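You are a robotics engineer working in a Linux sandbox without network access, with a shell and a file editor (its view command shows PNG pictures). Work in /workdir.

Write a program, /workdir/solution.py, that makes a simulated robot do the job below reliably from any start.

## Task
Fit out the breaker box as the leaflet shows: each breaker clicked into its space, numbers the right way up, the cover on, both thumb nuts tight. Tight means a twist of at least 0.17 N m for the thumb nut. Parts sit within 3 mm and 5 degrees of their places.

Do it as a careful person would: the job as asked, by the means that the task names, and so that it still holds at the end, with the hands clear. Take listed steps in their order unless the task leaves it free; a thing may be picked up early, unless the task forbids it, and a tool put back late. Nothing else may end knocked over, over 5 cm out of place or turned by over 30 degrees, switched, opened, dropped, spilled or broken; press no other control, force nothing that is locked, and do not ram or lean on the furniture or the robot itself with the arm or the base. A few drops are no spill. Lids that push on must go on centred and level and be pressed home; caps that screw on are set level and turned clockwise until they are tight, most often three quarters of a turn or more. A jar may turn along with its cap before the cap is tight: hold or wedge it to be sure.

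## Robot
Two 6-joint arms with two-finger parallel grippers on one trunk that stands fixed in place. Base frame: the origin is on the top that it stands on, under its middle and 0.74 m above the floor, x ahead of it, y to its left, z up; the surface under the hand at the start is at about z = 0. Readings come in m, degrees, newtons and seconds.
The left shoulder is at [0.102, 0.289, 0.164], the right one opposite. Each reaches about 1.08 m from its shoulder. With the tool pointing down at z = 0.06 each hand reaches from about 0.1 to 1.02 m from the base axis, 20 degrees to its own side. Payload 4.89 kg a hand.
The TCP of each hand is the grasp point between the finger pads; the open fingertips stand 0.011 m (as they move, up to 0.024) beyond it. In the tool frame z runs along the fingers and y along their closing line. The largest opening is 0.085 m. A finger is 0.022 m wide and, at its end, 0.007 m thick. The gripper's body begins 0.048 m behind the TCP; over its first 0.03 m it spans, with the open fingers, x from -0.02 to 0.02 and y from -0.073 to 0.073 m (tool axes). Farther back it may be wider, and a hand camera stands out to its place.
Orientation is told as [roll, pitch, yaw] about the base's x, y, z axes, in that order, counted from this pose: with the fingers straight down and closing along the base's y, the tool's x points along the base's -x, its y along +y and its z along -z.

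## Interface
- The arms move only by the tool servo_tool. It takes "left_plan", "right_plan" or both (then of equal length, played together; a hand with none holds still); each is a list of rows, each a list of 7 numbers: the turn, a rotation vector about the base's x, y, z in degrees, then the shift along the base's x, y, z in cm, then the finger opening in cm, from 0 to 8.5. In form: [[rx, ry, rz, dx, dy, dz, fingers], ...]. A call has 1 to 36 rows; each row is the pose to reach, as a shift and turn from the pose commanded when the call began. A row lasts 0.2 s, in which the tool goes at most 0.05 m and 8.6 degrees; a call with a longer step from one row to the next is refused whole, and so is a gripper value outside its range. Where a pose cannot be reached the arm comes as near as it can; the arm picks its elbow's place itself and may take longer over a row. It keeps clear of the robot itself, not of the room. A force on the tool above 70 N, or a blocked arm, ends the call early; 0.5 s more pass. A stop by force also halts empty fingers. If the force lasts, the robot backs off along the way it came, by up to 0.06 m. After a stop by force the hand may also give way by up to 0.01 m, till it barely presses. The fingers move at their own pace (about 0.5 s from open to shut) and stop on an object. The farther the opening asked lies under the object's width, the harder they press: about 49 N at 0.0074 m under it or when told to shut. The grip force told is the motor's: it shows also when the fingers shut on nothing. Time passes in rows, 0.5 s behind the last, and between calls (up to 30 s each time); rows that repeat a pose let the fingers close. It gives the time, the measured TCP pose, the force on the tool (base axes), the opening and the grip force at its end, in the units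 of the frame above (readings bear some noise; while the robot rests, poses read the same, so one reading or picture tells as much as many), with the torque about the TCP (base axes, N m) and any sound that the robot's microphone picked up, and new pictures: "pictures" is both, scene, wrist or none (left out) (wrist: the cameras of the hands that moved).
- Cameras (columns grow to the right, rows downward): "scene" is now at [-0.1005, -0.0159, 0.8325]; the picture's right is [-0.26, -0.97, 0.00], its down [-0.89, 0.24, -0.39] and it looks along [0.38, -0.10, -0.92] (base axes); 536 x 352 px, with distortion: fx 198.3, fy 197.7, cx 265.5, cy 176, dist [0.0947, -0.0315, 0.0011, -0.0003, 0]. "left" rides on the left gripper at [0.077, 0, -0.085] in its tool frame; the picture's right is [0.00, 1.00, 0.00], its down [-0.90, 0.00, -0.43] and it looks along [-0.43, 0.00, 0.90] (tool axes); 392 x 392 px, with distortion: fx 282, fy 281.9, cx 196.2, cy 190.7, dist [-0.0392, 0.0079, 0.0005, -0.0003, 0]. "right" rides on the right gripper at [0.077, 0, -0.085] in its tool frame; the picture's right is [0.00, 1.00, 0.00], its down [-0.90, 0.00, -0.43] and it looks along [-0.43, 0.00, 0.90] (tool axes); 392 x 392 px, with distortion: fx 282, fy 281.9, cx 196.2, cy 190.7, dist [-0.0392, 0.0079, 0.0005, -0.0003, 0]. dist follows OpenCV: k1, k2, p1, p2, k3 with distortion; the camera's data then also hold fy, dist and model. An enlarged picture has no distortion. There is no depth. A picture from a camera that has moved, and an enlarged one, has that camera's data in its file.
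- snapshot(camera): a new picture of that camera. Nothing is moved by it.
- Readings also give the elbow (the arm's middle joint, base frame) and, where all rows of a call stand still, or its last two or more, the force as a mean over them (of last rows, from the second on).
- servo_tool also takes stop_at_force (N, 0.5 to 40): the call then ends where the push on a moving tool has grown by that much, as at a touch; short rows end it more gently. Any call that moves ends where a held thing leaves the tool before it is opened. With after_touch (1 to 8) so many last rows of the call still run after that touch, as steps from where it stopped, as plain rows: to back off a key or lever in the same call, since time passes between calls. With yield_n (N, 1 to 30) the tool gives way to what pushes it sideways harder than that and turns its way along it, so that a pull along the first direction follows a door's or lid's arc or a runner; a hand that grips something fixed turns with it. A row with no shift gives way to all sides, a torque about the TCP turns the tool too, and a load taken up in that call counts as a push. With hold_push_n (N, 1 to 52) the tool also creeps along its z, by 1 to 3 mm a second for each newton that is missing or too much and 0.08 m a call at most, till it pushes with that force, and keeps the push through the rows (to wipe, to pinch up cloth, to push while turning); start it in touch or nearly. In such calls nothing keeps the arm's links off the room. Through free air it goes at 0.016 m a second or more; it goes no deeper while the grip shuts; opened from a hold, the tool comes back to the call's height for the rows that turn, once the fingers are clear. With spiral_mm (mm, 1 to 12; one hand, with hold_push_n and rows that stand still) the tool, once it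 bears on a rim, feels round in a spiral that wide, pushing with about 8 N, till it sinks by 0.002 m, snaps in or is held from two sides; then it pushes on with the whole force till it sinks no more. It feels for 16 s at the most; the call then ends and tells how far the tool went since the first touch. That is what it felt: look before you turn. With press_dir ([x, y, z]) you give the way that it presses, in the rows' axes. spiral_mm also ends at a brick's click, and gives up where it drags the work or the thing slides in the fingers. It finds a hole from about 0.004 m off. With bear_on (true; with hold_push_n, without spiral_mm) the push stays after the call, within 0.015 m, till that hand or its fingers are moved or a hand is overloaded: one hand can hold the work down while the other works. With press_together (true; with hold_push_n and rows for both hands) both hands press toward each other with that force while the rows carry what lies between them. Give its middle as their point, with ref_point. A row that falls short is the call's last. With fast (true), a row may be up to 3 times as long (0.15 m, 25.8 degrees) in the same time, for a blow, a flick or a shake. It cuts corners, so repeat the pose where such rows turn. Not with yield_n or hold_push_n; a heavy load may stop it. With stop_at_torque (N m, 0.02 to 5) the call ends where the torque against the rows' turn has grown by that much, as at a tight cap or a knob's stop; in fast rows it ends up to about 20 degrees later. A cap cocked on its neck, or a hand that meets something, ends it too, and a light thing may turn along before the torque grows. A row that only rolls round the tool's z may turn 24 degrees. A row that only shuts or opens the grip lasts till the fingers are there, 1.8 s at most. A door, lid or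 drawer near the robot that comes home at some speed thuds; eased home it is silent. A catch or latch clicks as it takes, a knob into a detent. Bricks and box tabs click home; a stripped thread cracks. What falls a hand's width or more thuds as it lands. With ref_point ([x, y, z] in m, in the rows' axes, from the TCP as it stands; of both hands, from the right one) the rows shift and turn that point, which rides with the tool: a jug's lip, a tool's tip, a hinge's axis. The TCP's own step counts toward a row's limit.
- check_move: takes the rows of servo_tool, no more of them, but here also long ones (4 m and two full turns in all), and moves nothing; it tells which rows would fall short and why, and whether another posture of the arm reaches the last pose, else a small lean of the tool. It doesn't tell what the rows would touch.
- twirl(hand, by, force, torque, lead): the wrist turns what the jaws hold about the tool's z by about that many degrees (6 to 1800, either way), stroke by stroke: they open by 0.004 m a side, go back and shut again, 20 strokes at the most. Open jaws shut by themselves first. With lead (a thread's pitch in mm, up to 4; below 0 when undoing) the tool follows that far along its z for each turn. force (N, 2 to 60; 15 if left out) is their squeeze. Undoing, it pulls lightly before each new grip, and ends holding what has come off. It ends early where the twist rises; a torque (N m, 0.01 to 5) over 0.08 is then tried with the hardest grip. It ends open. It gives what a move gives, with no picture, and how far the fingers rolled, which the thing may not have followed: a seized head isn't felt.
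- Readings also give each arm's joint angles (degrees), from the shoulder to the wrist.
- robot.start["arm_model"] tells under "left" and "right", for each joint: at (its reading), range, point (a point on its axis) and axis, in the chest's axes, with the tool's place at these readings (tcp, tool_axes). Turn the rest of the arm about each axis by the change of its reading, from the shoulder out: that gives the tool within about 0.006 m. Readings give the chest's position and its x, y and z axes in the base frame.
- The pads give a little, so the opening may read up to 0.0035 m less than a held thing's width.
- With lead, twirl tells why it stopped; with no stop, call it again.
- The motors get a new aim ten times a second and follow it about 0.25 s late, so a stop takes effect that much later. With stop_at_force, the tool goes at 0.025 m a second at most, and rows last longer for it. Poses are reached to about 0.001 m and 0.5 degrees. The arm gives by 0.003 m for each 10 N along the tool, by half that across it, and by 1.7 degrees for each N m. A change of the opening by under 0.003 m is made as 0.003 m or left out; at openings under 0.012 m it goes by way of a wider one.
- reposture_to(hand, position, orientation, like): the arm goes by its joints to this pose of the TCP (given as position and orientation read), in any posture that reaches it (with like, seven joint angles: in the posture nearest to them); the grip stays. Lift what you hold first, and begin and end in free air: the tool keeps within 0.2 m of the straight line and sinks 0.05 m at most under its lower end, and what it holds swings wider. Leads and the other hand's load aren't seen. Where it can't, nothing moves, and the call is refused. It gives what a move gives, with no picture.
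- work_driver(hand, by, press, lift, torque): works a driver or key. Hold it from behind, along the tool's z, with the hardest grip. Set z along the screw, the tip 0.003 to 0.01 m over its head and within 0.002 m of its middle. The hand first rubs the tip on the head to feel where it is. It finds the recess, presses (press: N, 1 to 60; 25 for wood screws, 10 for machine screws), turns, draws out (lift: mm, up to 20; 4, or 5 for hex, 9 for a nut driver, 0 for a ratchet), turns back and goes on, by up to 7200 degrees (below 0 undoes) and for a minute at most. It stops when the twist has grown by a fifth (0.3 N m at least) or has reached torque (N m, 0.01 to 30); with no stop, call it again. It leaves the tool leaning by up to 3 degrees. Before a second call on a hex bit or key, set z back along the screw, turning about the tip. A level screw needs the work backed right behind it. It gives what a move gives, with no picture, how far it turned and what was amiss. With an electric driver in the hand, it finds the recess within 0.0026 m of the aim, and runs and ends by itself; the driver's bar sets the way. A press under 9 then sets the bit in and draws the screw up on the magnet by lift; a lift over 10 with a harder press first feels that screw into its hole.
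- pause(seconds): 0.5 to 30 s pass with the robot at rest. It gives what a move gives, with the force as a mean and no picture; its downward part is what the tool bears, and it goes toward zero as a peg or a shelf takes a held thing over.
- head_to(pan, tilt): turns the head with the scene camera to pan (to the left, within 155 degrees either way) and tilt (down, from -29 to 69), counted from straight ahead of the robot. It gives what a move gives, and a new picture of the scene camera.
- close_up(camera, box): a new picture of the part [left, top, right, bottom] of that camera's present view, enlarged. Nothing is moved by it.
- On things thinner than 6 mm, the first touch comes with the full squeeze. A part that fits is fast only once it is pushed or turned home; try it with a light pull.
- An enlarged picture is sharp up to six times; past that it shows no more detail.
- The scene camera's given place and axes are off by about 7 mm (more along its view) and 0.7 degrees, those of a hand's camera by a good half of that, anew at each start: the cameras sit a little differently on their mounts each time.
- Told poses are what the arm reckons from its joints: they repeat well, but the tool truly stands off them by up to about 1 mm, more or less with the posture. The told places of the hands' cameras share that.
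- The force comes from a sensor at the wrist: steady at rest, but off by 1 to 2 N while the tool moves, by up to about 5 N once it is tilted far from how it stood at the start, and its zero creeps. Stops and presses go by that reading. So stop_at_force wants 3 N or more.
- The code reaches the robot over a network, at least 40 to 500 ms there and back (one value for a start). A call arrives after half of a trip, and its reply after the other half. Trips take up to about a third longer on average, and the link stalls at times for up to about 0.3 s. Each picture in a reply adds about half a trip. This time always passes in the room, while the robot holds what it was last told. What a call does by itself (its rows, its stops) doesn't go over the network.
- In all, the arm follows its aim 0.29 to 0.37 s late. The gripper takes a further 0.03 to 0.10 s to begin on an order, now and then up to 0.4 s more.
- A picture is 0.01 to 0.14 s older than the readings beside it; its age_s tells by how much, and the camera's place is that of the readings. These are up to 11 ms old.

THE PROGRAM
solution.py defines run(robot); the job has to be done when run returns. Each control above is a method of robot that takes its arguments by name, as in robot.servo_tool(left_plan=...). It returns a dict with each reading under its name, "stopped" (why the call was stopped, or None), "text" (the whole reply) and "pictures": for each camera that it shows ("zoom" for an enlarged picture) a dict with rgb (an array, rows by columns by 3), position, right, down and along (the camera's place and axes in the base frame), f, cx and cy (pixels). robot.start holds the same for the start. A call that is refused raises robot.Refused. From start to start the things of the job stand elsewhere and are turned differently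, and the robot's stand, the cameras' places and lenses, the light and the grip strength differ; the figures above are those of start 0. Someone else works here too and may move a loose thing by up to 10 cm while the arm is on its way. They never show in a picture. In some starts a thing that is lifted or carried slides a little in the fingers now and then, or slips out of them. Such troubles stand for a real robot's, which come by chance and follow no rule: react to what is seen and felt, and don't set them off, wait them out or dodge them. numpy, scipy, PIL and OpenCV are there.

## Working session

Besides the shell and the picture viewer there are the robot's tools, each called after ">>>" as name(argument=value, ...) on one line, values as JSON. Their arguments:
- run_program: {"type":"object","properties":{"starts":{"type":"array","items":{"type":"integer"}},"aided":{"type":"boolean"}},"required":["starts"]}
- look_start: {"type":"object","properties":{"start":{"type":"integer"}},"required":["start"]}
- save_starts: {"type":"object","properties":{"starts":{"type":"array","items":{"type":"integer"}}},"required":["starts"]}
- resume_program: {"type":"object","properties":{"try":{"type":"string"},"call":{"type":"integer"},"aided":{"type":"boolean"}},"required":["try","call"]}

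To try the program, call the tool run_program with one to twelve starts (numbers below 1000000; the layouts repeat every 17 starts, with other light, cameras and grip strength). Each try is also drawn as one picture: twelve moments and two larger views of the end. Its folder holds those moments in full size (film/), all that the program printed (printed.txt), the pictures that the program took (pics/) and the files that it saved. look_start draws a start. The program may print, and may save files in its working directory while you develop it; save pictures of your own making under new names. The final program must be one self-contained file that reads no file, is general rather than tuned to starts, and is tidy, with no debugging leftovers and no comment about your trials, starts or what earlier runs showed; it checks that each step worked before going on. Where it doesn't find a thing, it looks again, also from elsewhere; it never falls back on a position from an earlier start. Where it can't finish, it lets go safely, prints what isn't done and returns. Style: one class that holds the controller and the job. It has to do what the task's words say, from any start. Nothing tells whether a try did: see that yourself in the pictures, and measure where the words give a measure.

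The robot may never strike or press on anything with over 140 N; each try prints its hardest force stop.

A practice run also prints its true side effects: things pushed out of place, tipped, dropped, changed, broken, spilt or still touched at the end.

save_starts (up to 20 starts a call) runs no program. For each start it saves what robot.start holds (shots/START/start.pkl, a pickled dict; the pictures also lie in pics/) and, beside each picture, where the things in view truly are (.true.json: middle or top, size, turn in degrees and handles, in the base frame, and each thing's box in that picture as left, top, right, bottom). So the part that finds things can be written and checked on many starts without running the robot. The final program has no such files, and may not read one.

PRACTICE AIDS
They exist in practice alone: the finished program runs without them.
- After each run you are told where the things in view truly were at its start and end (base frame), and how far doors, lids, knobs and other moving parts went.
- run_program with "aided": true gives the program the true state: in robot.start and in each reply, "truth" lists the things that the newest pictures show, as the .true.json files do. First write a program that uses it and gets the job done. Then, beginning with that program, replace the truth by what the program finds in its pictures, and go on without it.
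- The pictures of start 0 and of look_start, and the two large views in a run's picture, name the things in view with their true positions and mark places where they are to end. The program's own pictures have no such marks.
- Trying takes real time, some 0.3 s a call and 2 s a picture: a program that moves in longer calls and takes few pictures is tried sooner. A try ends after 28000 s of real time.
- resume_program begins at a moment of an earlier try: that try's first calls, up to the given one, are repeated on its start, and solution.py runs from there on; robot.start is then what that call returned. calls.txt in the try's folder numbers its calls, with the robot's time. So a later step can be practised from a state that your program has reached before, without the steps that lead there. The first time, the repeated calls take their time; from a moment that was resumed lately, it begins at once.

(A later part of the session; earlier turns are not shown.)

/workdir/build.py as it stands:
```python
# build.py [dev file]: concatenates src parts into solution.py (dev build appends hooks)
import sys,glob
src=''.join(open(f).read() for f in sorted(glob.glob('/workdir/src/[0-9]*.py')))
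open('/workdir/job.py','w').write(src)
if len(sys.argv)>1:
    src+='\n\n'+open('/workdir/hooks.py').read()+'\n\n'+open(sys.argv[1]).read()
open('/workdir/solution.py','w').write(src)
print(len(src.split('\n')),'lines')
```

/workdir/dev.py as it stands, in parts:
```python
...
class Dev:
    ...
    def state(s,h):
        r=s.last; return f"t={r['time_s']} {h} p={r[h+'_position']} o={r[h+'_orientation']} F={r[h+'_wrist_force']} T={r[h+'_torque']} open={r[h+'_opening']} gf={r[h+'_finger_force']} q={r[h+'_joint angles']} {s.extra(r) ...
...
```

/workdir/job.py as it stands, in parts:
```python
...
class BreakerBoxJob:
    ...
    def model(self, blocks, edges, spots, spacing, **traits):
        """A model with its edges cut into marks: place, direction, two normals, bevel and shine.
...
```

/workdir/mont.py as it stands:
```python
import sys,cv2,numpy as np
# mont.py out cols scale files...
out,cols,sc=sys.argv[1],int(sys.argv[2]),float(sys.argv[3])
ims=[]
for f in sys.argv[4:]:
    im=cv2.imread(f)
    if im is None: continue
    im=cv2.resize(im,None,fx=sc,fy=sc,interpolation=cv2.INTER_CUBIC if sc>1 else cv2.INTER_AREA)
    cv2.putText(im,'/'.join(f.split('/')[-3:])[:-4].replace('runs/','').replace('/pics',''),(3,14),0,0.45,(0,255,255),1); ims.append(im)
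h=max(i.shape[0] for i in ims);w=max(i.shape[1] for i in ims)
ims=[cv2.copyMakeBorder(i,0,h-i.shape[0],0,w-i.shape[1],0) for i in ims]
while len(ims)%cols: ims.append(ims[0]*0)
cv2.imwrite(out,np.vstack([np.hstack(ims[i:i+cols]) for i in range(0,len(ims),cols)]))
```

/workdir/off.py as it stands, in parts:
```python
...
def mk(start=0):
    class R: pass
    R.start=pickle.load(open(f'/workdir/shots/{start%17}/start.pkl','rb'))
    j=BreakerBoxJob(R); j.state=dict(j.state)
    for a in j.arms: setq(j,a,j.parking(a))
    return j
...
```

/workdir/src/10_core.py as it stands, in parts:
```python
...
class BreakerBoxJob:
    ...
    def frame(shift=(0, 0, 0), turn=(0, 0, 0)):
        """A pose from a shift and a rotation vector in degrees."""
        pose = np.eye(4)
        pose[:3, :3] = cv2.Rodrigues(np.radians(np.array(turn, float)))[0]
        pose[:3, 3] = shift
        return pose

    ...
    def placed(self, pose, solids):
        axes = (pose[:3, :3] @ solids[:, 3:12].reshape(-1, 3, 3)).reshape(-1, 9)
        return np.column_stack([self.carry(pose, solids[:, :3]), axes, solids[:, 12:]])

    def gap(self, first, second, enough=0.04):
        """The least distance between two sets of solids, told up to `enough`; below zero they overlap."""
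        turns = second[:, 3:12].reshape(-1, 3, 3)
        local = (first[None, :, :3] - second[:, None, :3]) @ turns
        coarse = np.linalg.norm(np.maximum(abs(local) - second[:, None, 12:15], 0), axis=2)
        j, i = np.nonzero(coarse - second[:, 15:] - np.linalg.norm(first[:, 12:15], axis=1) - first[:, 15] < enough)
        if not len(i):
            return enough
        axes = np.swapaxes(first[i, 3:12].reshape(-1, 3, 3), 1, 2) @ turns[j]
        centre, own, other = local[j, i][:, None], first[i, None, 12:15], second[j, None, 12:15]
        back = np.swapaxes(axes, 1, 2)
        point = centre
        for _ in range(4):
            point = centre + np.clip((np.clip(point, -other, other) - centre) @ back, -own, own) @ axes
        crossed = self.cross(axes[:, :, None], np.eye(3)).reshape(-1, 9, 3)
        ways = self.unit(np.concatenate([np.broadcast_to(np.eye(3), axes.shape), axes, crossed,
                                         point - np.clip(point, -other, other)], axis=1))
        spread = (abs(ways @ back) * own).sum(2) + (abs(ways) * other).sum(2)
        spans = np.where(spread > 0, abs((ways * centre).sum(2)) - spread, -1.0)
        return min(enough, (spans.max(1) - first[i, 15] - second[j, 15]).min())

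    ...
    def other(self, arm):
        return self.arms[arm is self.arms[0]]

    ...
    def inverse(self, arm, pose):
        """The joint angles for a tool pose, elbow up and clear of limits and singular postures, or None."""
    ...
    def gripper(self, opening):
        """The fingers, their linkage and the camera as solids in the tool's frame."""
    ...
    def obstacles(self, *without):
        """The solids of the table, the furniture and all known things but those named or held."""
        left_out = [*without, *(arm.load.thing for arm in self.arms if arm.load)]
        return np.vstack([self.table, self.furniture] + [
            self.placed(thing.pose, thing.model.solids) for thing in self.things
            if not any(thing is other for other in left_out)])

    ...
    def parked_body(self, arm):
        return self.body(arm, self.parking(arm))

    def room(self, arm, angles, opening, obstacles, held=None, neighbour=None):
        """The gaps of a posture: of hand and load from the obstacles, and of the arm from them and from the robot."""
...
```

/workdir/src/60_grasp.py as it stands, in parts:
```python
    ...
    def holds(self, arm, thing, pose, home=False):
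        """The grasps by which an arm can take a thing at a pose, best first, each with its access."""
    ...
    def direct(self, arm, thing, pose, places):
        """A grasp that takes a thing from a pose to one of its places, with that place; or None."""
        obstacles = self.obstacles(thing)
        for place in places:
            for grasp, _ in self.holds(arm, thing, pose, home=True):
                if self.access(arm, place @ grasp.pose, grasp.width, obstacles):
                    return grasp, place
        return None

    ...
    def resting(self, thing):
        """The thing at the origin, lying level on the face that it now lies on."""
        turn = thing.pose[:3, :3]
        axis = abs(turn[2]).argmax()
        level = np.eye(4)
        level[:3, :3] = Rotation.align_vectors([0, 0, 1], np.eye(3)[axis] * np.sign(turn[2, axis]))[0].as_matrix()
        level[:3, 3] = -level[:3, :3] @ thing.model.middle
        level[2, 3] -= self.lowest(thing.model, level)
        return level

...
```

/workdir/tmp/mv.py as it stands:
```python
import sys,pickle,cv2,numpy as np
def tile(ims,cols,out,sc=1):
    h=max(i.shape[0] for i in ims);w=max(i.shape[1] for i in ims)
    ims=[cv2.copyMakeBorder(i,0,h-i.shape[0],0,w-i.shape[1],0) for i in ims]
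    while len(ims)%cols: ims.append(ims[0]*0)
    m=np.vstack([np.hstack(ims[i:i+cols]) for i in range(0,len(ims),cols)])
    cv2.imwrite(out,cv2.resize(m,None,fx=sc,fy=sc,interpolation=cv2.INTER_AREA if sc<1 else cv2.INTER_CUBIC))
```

```bash
cd /workdir && cat > tmp/e_why.py <<'E'
import sys; sys.path.insert(0,'/workdir')
from off import *
from collections import Counter
j=mk(0); L,R=j.arms
print(R.base,R.upper,R.fore,R.offsets,R.wrist,R.hand); print(j.state['arm_model']['right']['range'])
m=j.models['nut']
for xy in [(0.014,-0.299),(0.022,-0.203),(0.041,-0.299),(0.076,-0.291),(0.123,-0.283),(0.197,-0.41)]:
  for a in j.arms:
    C=Counter(); best={}
    for g in m.grasps:
        T=j.frame((*xy,0))@g.pose; q=j.inverse(a,T); key='v' if g.home else 'lean'
        if q is None: C[key+' ik']+=1; continue
        pose,links=j.links(a,q); hand=j.placed(pose,j.gripper(0.035)); nb=j.parked_body(j.other(a))
        G=dict(table=j.gap(links[1:],j.table),mastL=j.gap(links[1:],j.mast),mastH=j.gap(hand,j.mast),nbL=j.gap(links[1:],nb),nbH=j.gap(hand,nb),self1=j.gap(np.vstack([links[5:],hand]),links[:3]),self2=j.gap(np.vstack([links[8:],hand]),links[3:5]))
        k=min(G,key=G.get); C[key+' '+(k if G[k]<0.012 else 'ok')]+=1
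        if key not in best or G[k]>best[key][0]: best[key]=(round(G[k],3),k,np.degrees(q).round())
    print(xy,a.name,dict(C),best)
E
python tmp/e_why.py
```

```text
[ 0.06  -0.42   0.164] 0.4250664707202034 0.3920102694660455 [np.float64(0.13803177999999997), np.float64(0.00702617000000001), np.float64(0.13398957999999997)] 0.10001559000000002 0.24206772
[[-170.0, 170.0], [-95.0, 112.0], [0.0, 0.0], [2.0, 164.0], [-66.0, 273.0], [-170.0, 170.0], [-175.0, 175.0]]
(0.014, -0.299) left {'v nbH': 17, 'lean nbH': 40, 'lean mastL': 22, 'lean ok': 12, 'lean ik': 15, 'v ik': 2, 'lean nbL': 7, 'v ok': 5} {'v': (np.float64(0.021), 'nbL', array([ 83.,  41.,  82., 123.,  90.,  38.])), 'lean': (0.04, 'table', array([ 89.,  39.,  96., 154., 107.,  41.]))}
(0.014, -0.299) right {'v ik': 24, 'lean ik': 64, 'lean ok': 20, 'lean self1': 11, 'lean self2': 1} {'lean': (0.04, 'table', array([ 63.,  -3., 149., 101.,  98., 172.]))}
(0.022, -0.203) left {'v ok': 23, 'lean ok': 42, 'lean mastL': 42, 'lean nbH': 2, 'lean ik': 6, 'v ik': 1, 'lean nbL': 4} {'v': (0.04, 'table', array([ 81.,  30., 101., 131.,  90.,  81.])), 'lean': (0.04, 'table', array([ 71.,  32., 100., 124.,  66.,  69.]))}
(0.022, -0.203) right {'v ik': 24, 'lean self1': 5, 'lean ok': 34, 'lean ik': 45, 'lean mastL': 7, 'lean self2': 2, 'lean mastH': 3} {'lean': (0.04, 'table', array([110.,   5., 152., 138., 131., 118.]))}
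(0.041, -0.299) left {'v nbL': 23, 'lean nbH': 43, 'lean mastL': 19, 'lean ok': 14, 'lean ik': 14, 'lean nbL': 6, 'v ik': 1} {'v': (np.float64(-0.161), 'nbL', array([ 81.,  41.,  82., 123.,  90.,  66.])), 'lean': (np.float64(0.039), 'nbH', array([ 76.,  36., 104., 162.,  78., -26.]))}
(0.041, -0.299) right {'v ik': 24, 'lean ik': 65, 'lean self1': 12, 'lean ok': 18, 'lean self2': 1} {'lean': (0.04, 'table', array([ 58.,  -3., 149., 102., 102., 168.]))}
(0.076, -0.291) left {'v nbL': 23, 'lean nbH': 53, 'lean ok': 18, 'lean nbL': 5, 'lean mastL': 11, 'lean ik': 9, 'v ik': 1} {'v': (np.float64(-0.161), 'nbL', array([ 78.,  40.,  84., 124.,  90.,  63.])), 'lean': (0.04, 'table', array([ 69.,  36.,  99., 146.,  67., -63.]))}
(0.076, -0.291) right {'v ik': 24, 'lean ik': 64, 'lean self1': 11, 'lean ok': 20, 'lean self2': 1} {'lean': (0.04, 'table', array([ 44.,  -1., 148., 102., 101., 168.]))}
(0.123, -0.283) left {'v nbL': 23, 'lean ok': 35, 'lean nbH': 34, 'lean nbL': 10, 'lean mastL': 9, 'lean ik': 8, 'v ik': 1} {'v': (np.float64(-0.161), 'nbL', array([ 74.,  39.,  85., 124.,  90.,  59.])), 'lean': (0.04, 'table', array([60., 48., 75., 96., 52., 51.]))}
(0.123, -0.283) right {'v ik': 24, 'lean self1': 8, 'lean ik': 63, 'lean ok': 24, 'lean self2': 1} {'lean': (0.04, 'table', array([ 30.,   2., 144., 102., 100., -11.]))}
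(0.197, -0.41) left {'v nbL': 23, 'lean nbH': 25, 'lean ok': 22, 'lean nbL': 11, 'lean ik': 38, 'v ik': 1} {'v': (np.float64(-0.12), 'nbL', array([ 71.,  57.,  51., 108.,  90.,  56.])), 'lean': (0.04, 'table', array([60., 72., 27., 72., 52., 51.]))}
(0.197, -0.41) right {'v ik': 24, 'lean self1': 12, 'lean ik': 62, 'lean ok': 21, 'lean self2': 1} {'lean': (0.04, 'table', array([-14.,   1., 147., 106., 110., -22.]))}
```

View /workdir/start0/pics/000_scene.png

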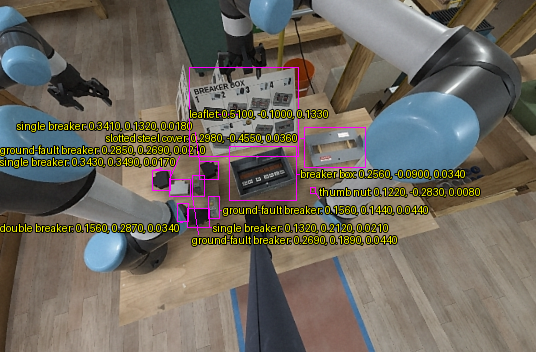

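```bash
cd /workdir && ls runs/010_start0 runs/010_start0/film | head -70
```

```text
runs/010_start0:
calls.txt
film
film.png
log.txt
pics
printed.txt
solution.py
truth.pkl
v001.pkl
v002.pkl
v003.pkl
v004.pkl
v005.pkl
v006.pkl
v007.pkl
v008.pkl
v009.pkl
v010.pkl
v011.pkl
v012.pkl
v013.pkl
v014.pkl
v015.pkl
v016.pkl
v017.pkl
v018.pkl
v019.pkl
v020.pkl
v021.pkl
v022.pkl
v023.pkl
v024.pkl
v025.pkl
v026.pkl
v027.pkl
v028.pkl

runs/010_start0/film:
00_0s.png
01_9s.png
02_15s.png
03_23s.png
04_38s.png
05_43s.png
06_57s.png
07_65s.png
08_78s.png
09_87s.png
10_100s.png
11_100s.png
```

```bash
cd /workdir && python mont.py tmp/m.png 2 1 runs/010_start0/film/00_0s.png runs/010_start0/film/02_15s.png runs/010_start0/film/04_38s.png runs/010_start0/film/10_100s.png; python -c "
import cv2;print(cv2.imread('/workdir/tmp/m.png').shape)"
```

```text
(800, 1280, 3)
```

View /workdir/tmp/m.png

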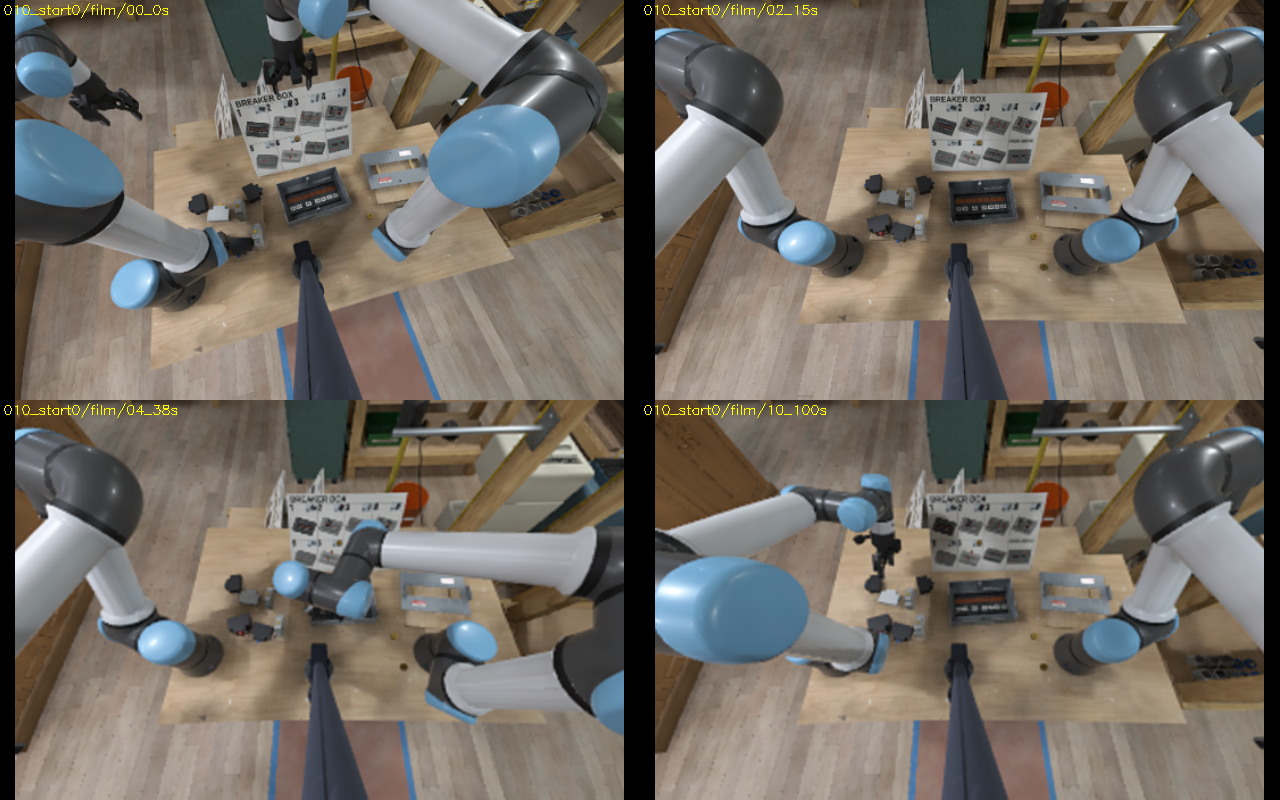

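```bash
cd /workdir && python - <<'E'
p='src/10_core.py'; s=open(p).read()
s=s.replace("spans = np.where(spread > 0, abs((ways * centre).sum(2)) - spread, -1.0)","spans = np.where(abs(ways).max(2) > 0.5, abs((ways * centre).sum(2)) - spread, -1.0)")
open(p,'w').write(s)
p='src/60_grasp.py'; s=open(p).read()
s=s.replace('''        obstacles = self.obstacles(thing)
        for place in places:
            for grasp, _ in self.holds(arm, thing, pose, home=True):
                if''','''        obstacles = self.obstacles(thing, *(other for other in self.things if other.done))
        for place in places:
            for grasp, _ in self.holds(arm, thing, pose, home=True):
                if''')
s=s.replace('''        level[:3, 3] = -level[:3, :3] @ thing.model.middle''','''        level[:3, 3] = -level[:3, :3] @ thing.model.middle''')
open(p,'w').write(s)
E
python build.py; python tmp/e_plan.py 2>&1 | cut -c1-110
python - <<'E'
import cv2,glob
ims=[cv2.resize(cv2.imread(sorted(glob.glob(f'/workdir/runs/010_start{s}/film/02*'))[0])[30:200,180:400],None,fx=2.5,fy=2.5,interpolation=cv2.INTER_CUBIC) for s in (0,1,7)]
import numpy as np
cv2.imwrite('/workdir/tmp/m.png',np.hstack(ims))
E
```

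```text
954 lines
start 0
    double BLOCKED [0.156 0.287 0.034]4 t1.9
    ground-fault direct t0.0
    ground-fault direct t0.0
    ground-fault stand left w44 lean 53->38 at [0.5  0.26] t0.5
    single stand left w76 lean 34->60 at [0.5  0.22] t0.5
    single stand left w76 lean 58->38 at [0.5  0.34] t0.4
    single stand right w76 lean 38->52 at [0.5  0.22] t0.8
    cover ['left', 'right'] ['left', 'right']
    nut [ 0.123 -0.283  0.008] [('left', 7, 7), ('right', 0, 0)]
    nut [ 0.014 -0.299  0.006] [('left', 0, 0), ('right', 0, 0)]
start 1
    double stand right w44 lean 44->45 at [0.58 0.38] t0.6
    ground-fault stand left w76 lean 54->38 at [0.58 0.32] t0.5
    ground-fault stand left w76 lean 37->52 at [0.58 0.38] t0.4
    ground-fault stand left w76 lean 38->52 at [0.1 0.1] t0.4
    single direct t0.0
    single stand left w76 lean 35->45 at [0.58 0.44] t0.8
    single stand right w76 lean 24->68 at [0.1 0.1] t0.6
    cover ['left', 'right'] ['left', 'right']
    nut [ 0.022 -0.203  0.006] [('left', 0, 0), ('right', 0, 0)]
    nut [ 0.199 -0.425  0.015] [('left', 11, 15), ('right', 4, 13)]
start 2
    double SHIFT left w76 lean 22 at [0.083 0.25 ] t0.9
    ground-fault direct t0.0
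    ground-fault direct t0.0
    ground-fault stand left w76 lean 22->68 at [0.58 0.32] t0.4
    single stand left w76 lean 24->60 at [0.1  0.14] t0.4
    single stand left w76 lean 31->60 at [0.58 0.4 ] t0.7
    single stand right w76 lean 22->68 at [0.1 0.2] t0.7
    cover ['left', 'right'] ['left', 'right']
    nut [ 0.149 -0.248  0.008] [('left', 19, 19), ('right', 0, 0)]
    nut [ 0.197 -0.41   0.018] [('left', 0, 20), ('right', 0, 20)]
start 3
    double stand left w44 lean 44->52 at [0.32 0.44] t0.3
    ground-fault direct t0.0
    ground-fault direct t0.0
    ground-fault direct t0.0
    single direct t0.0
    single direct t0.0
    single stand left w44 lean 69->23 at [0.54 0.26] t0.5
    cover ['left', 'right'] ['left', 'right']
    nut [ 0.212 -0.225  0.017] [('left', 22, 66), ('right', 22, 50)]
    nut [ 0.199 -0.343  0.017] [('left', 18, 47), ('right', 0, 23)]
start 5
    double SHIFT left w76 lean 15 at [0.53  0.323] t0.8
    ground-fault direct t0.0
    ground-fault direct t0.0
    ground-fault stand left w76 lean 30->60 at [0.16 0.02] t0.4
    single direct t0.0
    single SHIFT left w76 lean 1 at [0.483 0.29 ] t2.2
    single SHIFT left w76 lean 9 at [0.53  0.363] t1.0
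    cover ['left', 'right'] ['left', 'right']
    nut [ 0.197 -0.31   0.015] [('left', 19, 49), ('right', 0, 17)]
    nut [ 0.091 -0.221  0.008] [('left', 23, 23), ('right', 0, 0)]
start 6
    double SHIFT right w76 lean 30 at [0.546 0.34 ] t1.1
    ground-fault stand left w76 lean 24->68 at [0.58 0.3 ] t1.0
    ground-fault SHIFT left w76 lean 4 at [0.155 0.04 ] t2.3
    ground-fault SHIFT left w76 lean 30 at [0.546 0.26 ] t0.9
    single stand left w76 lean 39->52 at [0.58 0.26] t0.4
    single stand left w76 lean 37->52 at [0.58 0.26] t0.4
    single stand left w76 lean 60->38 at [0.58 0.4 ] t0.5
    cover ['left', 'right'] ['left', 'right']
    nut [ 0.041 -0.299  0.008] [('left', 0, 0), ('right', 0, 0)]
    nut [ 0.105 -0.271  0.007] [('left', 2, 2), ('right', 0, 0)]
start 7
    double SHIFT left w76 lean 27 at [0.53  0.383] t0.7
    ground-fault direct t0.0
    ground-fault direct t0.0
    ground-fault stand left w76 lean 22->60 at [0.1  0.14] t0.4
    single stand left w76 lean 23->68 at [0.5  0.32] t0.5
    single stand left w44 lean 61->30 at [0.1 0.2] t0.4
    single stand left w76 lean 38->52 at [0.5  0.38] t0.4
    cover ['left', 'right'] ['left', 'right']
    nut [ 0.159 -0.257  0.008] [('left', 19, 19), ('right', 0, 0)]
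    nut [ 0.097 -0.281  0.008] [('left', 6, 6), ('right', 0, 0)]
start 9
    double SHIFT left w44 lean 8 at [0.066 0.22 ] t0.9
    ground-fault direct t0.0
    ground-fault direct t0.0
    ground-fault direct t0.0
    single direct t0.0
    single stand left w76 lean 62->38 at [0.58 0.26] t0.4
    single stand left w76 lean 38->52 at [0.58 0.38] t0.4
    cover ['left', 'right'] ['left', 'right']
    nut [ 0.186 -0.293  0.017] [('left', 19, 64), ('right', 0, 29)]
    nut [ 0.076 -0.291  0.007] [('left', 0, 0), ('right', 0, 0)]
start 10
    double SHIFT left w76 lean 15 at [0.597 0.29 ] t0.8
    ground-fault stand left w76 lean 53->38 at [0.56 0.26] t0.7
    ground-fault stand right w44 lean 44->45 at [0.56 0.26] t1.4
    ground-fault SHIFT left w76 lean 0 at [0.1   0.146] t1.1
    single direct t0.0
    single stand left w44 lean 66->23 at [0.56 0.26] t0.5
    single SHIFT left w76 lean 6 at [0.577 0.37 ] t0.9
    cover ['left', 'right'] ['left', 'right']
    nut [ 0.115 -0.248  0.008] [('left', 19, 19), ('right', 0, 0)]
    nut [ 0.051 -0.274  0.008] [('left', 6, 6), ('right', 0, 0)]
start 12
    double stand left w44 lean 44->52 at [0.5 0.3] t0.2
    ground-fault direct t0.0
    ground-fault direct t0.0
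    ground-fault direct t0.0
    single direct t0.0
    single stand left w76 lean 23->68 at [0.5  0.26] t0.6
    single stand left w44 lean 66->23 at [0.5  0.38] t0.4
    cover ['left', 'right'] ['right']
    nut [ 0.151 -0.23   0.007] [('left', 23, 23), ('right', 0, 0)]
    nut [ 0.045 -0.231  0.007] [('left', 6, 6), ('right', 0, 0)]
start 13
    double stand left w76 lean 59->38 at [0.58 0.4 ] t0.3
    ground-fault direct t0.0
    ground-fault direct t0.0
    ground-fault stand left w76 lean 34->52 at [0.58 0.28] t0.4
    single direct t0.0
    single direct t0.0
    single stand left w76 lean 53->38 at [0.58 0.38] t0.5
    cover ['left', 'right'] ['left', 'right']
    nut [ 0.123 -0.222  0.007] [('left', 6, 6), ('right', 0, 0)]
    nut [ 0.221 -0.232  0.017] [('left', 23, 82), ('right', 21, 61)]
```

View /workdir/tmp/m.png

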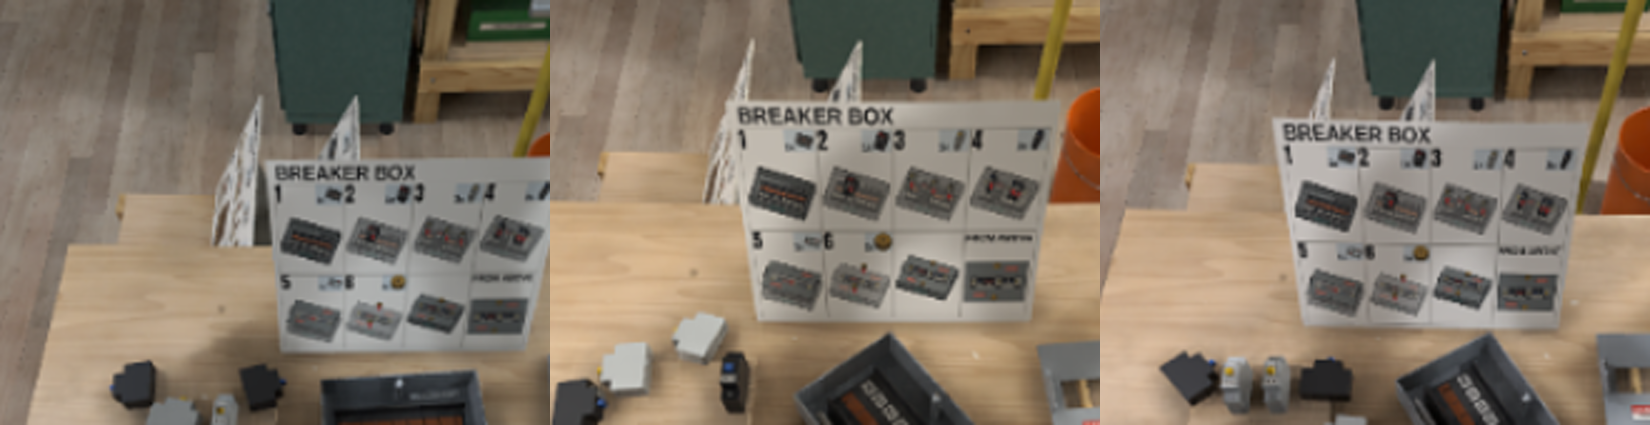

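```bash
cd /workdir && python tmp/e_why.py | tail -12 | cut -c1-260; python - <<'E'
import sys; sys.path.insert(0,'/workdir')
from off import *
j=mk(0); L,R=j.arms
m=j.models['nut']; g=[g for g in m.grasps if g.home][3]
for xy in [(0.022,-0.203),(0.076,-0.291)]:
  T=j.frame((*xy,0))@g.pose
  for back in (0,0.02,0.06):
    q=j.inverse(L,T@j.frame((0,0,-back))); pose,links=j.links(L,q); nb=j.parked_body(R); hand=j.placed(pose,j.gripper(0.035))
    print(xy,back,np.degrees(q).round(),j.room(L,q,0.035,j.table,neighbour=nb),'mast',[round(j.gap(links[i:i+1],j.mast),3) for i in range(9)],'nb',[round(j.gap(links[i:i+1],nb),3) for i in range(9)],round(j.gap(hand,nb),3))
print(nb[:4])
E
```

```text
(0.014, -0.299) left {'v nbH': 17, 'lean nbH': 40, 'lean mastL': 22, 'lean ok': 12, 'lean ik': 15, 'v ik': 2, 'lean nbL': 7, 'v ok': 5} {'v': (np.float64(0.021), 'nbL', array([ 83.,  41.,  82., 123.,  90.,  38.])), 'lean': (0.04, 'table', array([ 89.,  39.,  9
(0.014, -0.299) right {'v ik': 24, 'lean ik': 64, 'lean ok': 20, 'lean self1': 11, 'lean self2': 1} {'lean': (0.04, 'table', array([ 63.,  -3., 149., 101.,  98., 172.]))}
(0.022, -0.203) left {'v ok': 23, 'lean ok': 42, 'lean mastL': 42, 'lean nbH': 2, 'lean ik': 6, 'v ik': 1, 'lean nbL': 4} {'v': (0.04, 'table', array([ 81.,  30., 101., 131.,  90.,  81.])), 'lean': (0.04, 'table', array([ 71.,  32., 100., 124.,  66.,  69.]))}
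(0.022, -0.203) right {'v ik': 24, 'lean self1': 5, 'lean ok': 34, 'lean ik': 45, 'lean mastL': 7, 'lean self2': 2, 'lean mastH': 3} {'lean': (0.04, 'table', array([110.,   5., 152., 138., 131., 118.]))}
(0.041, -0.299) left {'v nbH': 19, 'lean nbH': 43, 'lean mastL': 19, 'lean ok': 14, 'lean ik': 14, 'lean nbL': 6, 'v ik': 1, 'v ok': 4} {'v': (np.float64(0.014), 'nbL', array([ 81.,  41.,  82., 123.,  90.,  21.])), 'lean': (np.float64(0.039), 'nbH', array([ 76
(0.041, -0.299) right {'v ik': 24, 'lean ik': 65, 'lean self1': 12, 'lean ok': 18, 'lean self2': 1} {'lean': (0.04, 'table', array([ 58.,  -3., 149., 102., 102., 168.]))}
(0.076, -0.291) left {'v nbH': 18, 'lean nbH': 53, 'lean ok': 18, 'lean nbL': 5, 'lean mastL': 11, 'lean ik': 9, 'v ik': 1, 'v ok': 5} {'v': (np.float64(0.022), 'nbL', array([ 78.,  40.,  84., 124.,  90., -42.])), 'lean': (0.04, 'table', array([ 69.,  36.,  99
(0.076, -0.291) right {'v ik': 24, 'lean ik': 64, 'lean self1': 11, 'lean ok': 20, 'lean self2': 1} {'lean': (0.04, 'table', array([ 44.,  -1., 148., 102., 101., 168.]))}
(0.123, -0.283) left {'v nbH': 13, 'lean ok': 35, 'lean nbH': 34, 'v ok': 10, 'lean nbL': 10, 'lean mastL': 9, 'lean ik': 8, 'v ik': 1} {'v': (0.04, 'table', array([ 74.,  39.,  85., 124.,  90., -61.])), 'lean': (0.04, 'table', array([60., 48., 75., 96., 52., 
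(0.123, -0.283) right {'v ik': 24, 'lean self1': 8, 'lean ik': 63, 'lean ok': 24, 'lean self2': 1} {'lean': (0.04, 'table', array([ 30.,   2., 144., 102., 100., -11.]))}
(0.197, -0.41) left {'v nbH': 19, 'lean nbH': 25, 'lean ok': 22, 'lean nbL': 11, 'lean ik': 38, 'v ik': 1, 'v nbL': 4} {'v': (np.float64(0.012), 'nbL', array([  71.,   57.,   51.,  108.,   90., -109.])), 'lean': (0.04, 'table', array([60., 72., 27., 72., 52., 
(0.197, -0.41) right {'v ik': 24, 'lean self1': 12, 'lean ik': 62, 'lean ok': 21, 'lean self2': 1} {'lean': (0.04, 'table', array([-14.,   1., 147., 106., 110., -22.]))}
(0.022, -0.203) 0 [ 81.  30. 101. 131.  90. 126.] (np.float64(0.005389505869825312), 0.04) mast [0.04, 0.04, 0.04, 0.04, 0.04, 0.04, 0.04, 0.04, 0.04] nb [0.04, 0.04, 0.04, 0.04, 0.04, 0.04, 0.04, 0.04, 0.04] 0.04
(0.022, -0.203) 0.02 [ 81.  29. 100. 129.  90. 126.] (np.float64(0.02538950586980533), 0.04) mast [0.04, 0.04, 0.04, 0.04, 0.04, 0.04, 0.04, 0.04, 0.04] nb [0.04, 0.04, 0.04, 0.04, 0.04, 0.04, 0.04, 0.04, 0.04] 0.04
(0.022, -0.203) 0.06 [ 81.  25.  98. 124.  90. 126.] (0.04, 0.04) mast [0.04, 0.04, 0.04, 0.04, 0.04, 0.04, 0.04, 0.04, 0.04] nb [0.04, 0.04, 0.04, 0.04, 0.04, 0.04, 0.04, 0.04, 0.04] 0.04
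(0.076, -0.291) 0 [ 78.  40.  84. 124.  90. 123.] (np.float64(0.0053895058698253395), np.float64(-0.016026223047940547)) mast [0.04, 0.04, 0.04, 0.04, 0.04, 0.04, 0.04, 0.04, 0.04] nb [0.04, 0.04, 0.04, 0.04, 0.04, 0.04, 0.04, np.float64(0.023), np.float64(0.022)] -0.016
(0.076, -0.291) 0.02 [ 78.  39.  83. 122.  90. 123.] (np.float64(0.02538950586980547), np.float64(-0.016026223047940484)) mast [0.04, 0.04, 0.04, 0.04, 0.04, 0.04, 0.04, 0.04, 0.04] nb [0.04, 0.04, 0.04, 0.04, 0.04, 0.04, 0.04, np.float64(0.023), np.float64(0.022)] -0.016
(0.076, -0.291) 0.06 [ 78.  36.  81. 117.  90. 123.] (0.04, np.float64(-0.016026223047940484)) mast [0.04, 0.04, 0.04, 0.04, 0.04, 0.04, 0.04, 0.04, 0.04] nb [0.04, 0.04, 0.04, 0.04, 0.04, 0.04, 0.04, np.float64(0.031), np.float64(0.022)] -0.016
[[ 0.06  -0.42   0.092 -0.    -1.     0.     1.    -0.     0.     0.     0.     1.     0.     0.     0.092  0.065]
 [ 0.102 -0.511  0.164  0.906 -0.     0.423  0.423  0.    -0.906  0.     1.     0.     0.     0.     0.06   0.06 ]
 [ 0.206 -0.504  0.353 -0.423 -0.808  0.411  0.906 -0.377  0.192  0.     0.454  0.891  0.     0.     0.213  0.052]
 [ 0.273 -0.42   0.543  0.906 -0.     0.423  0.423  0.    -0.906  0.     1.     0.     0.     0.     0.06   0.06 ]]
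```

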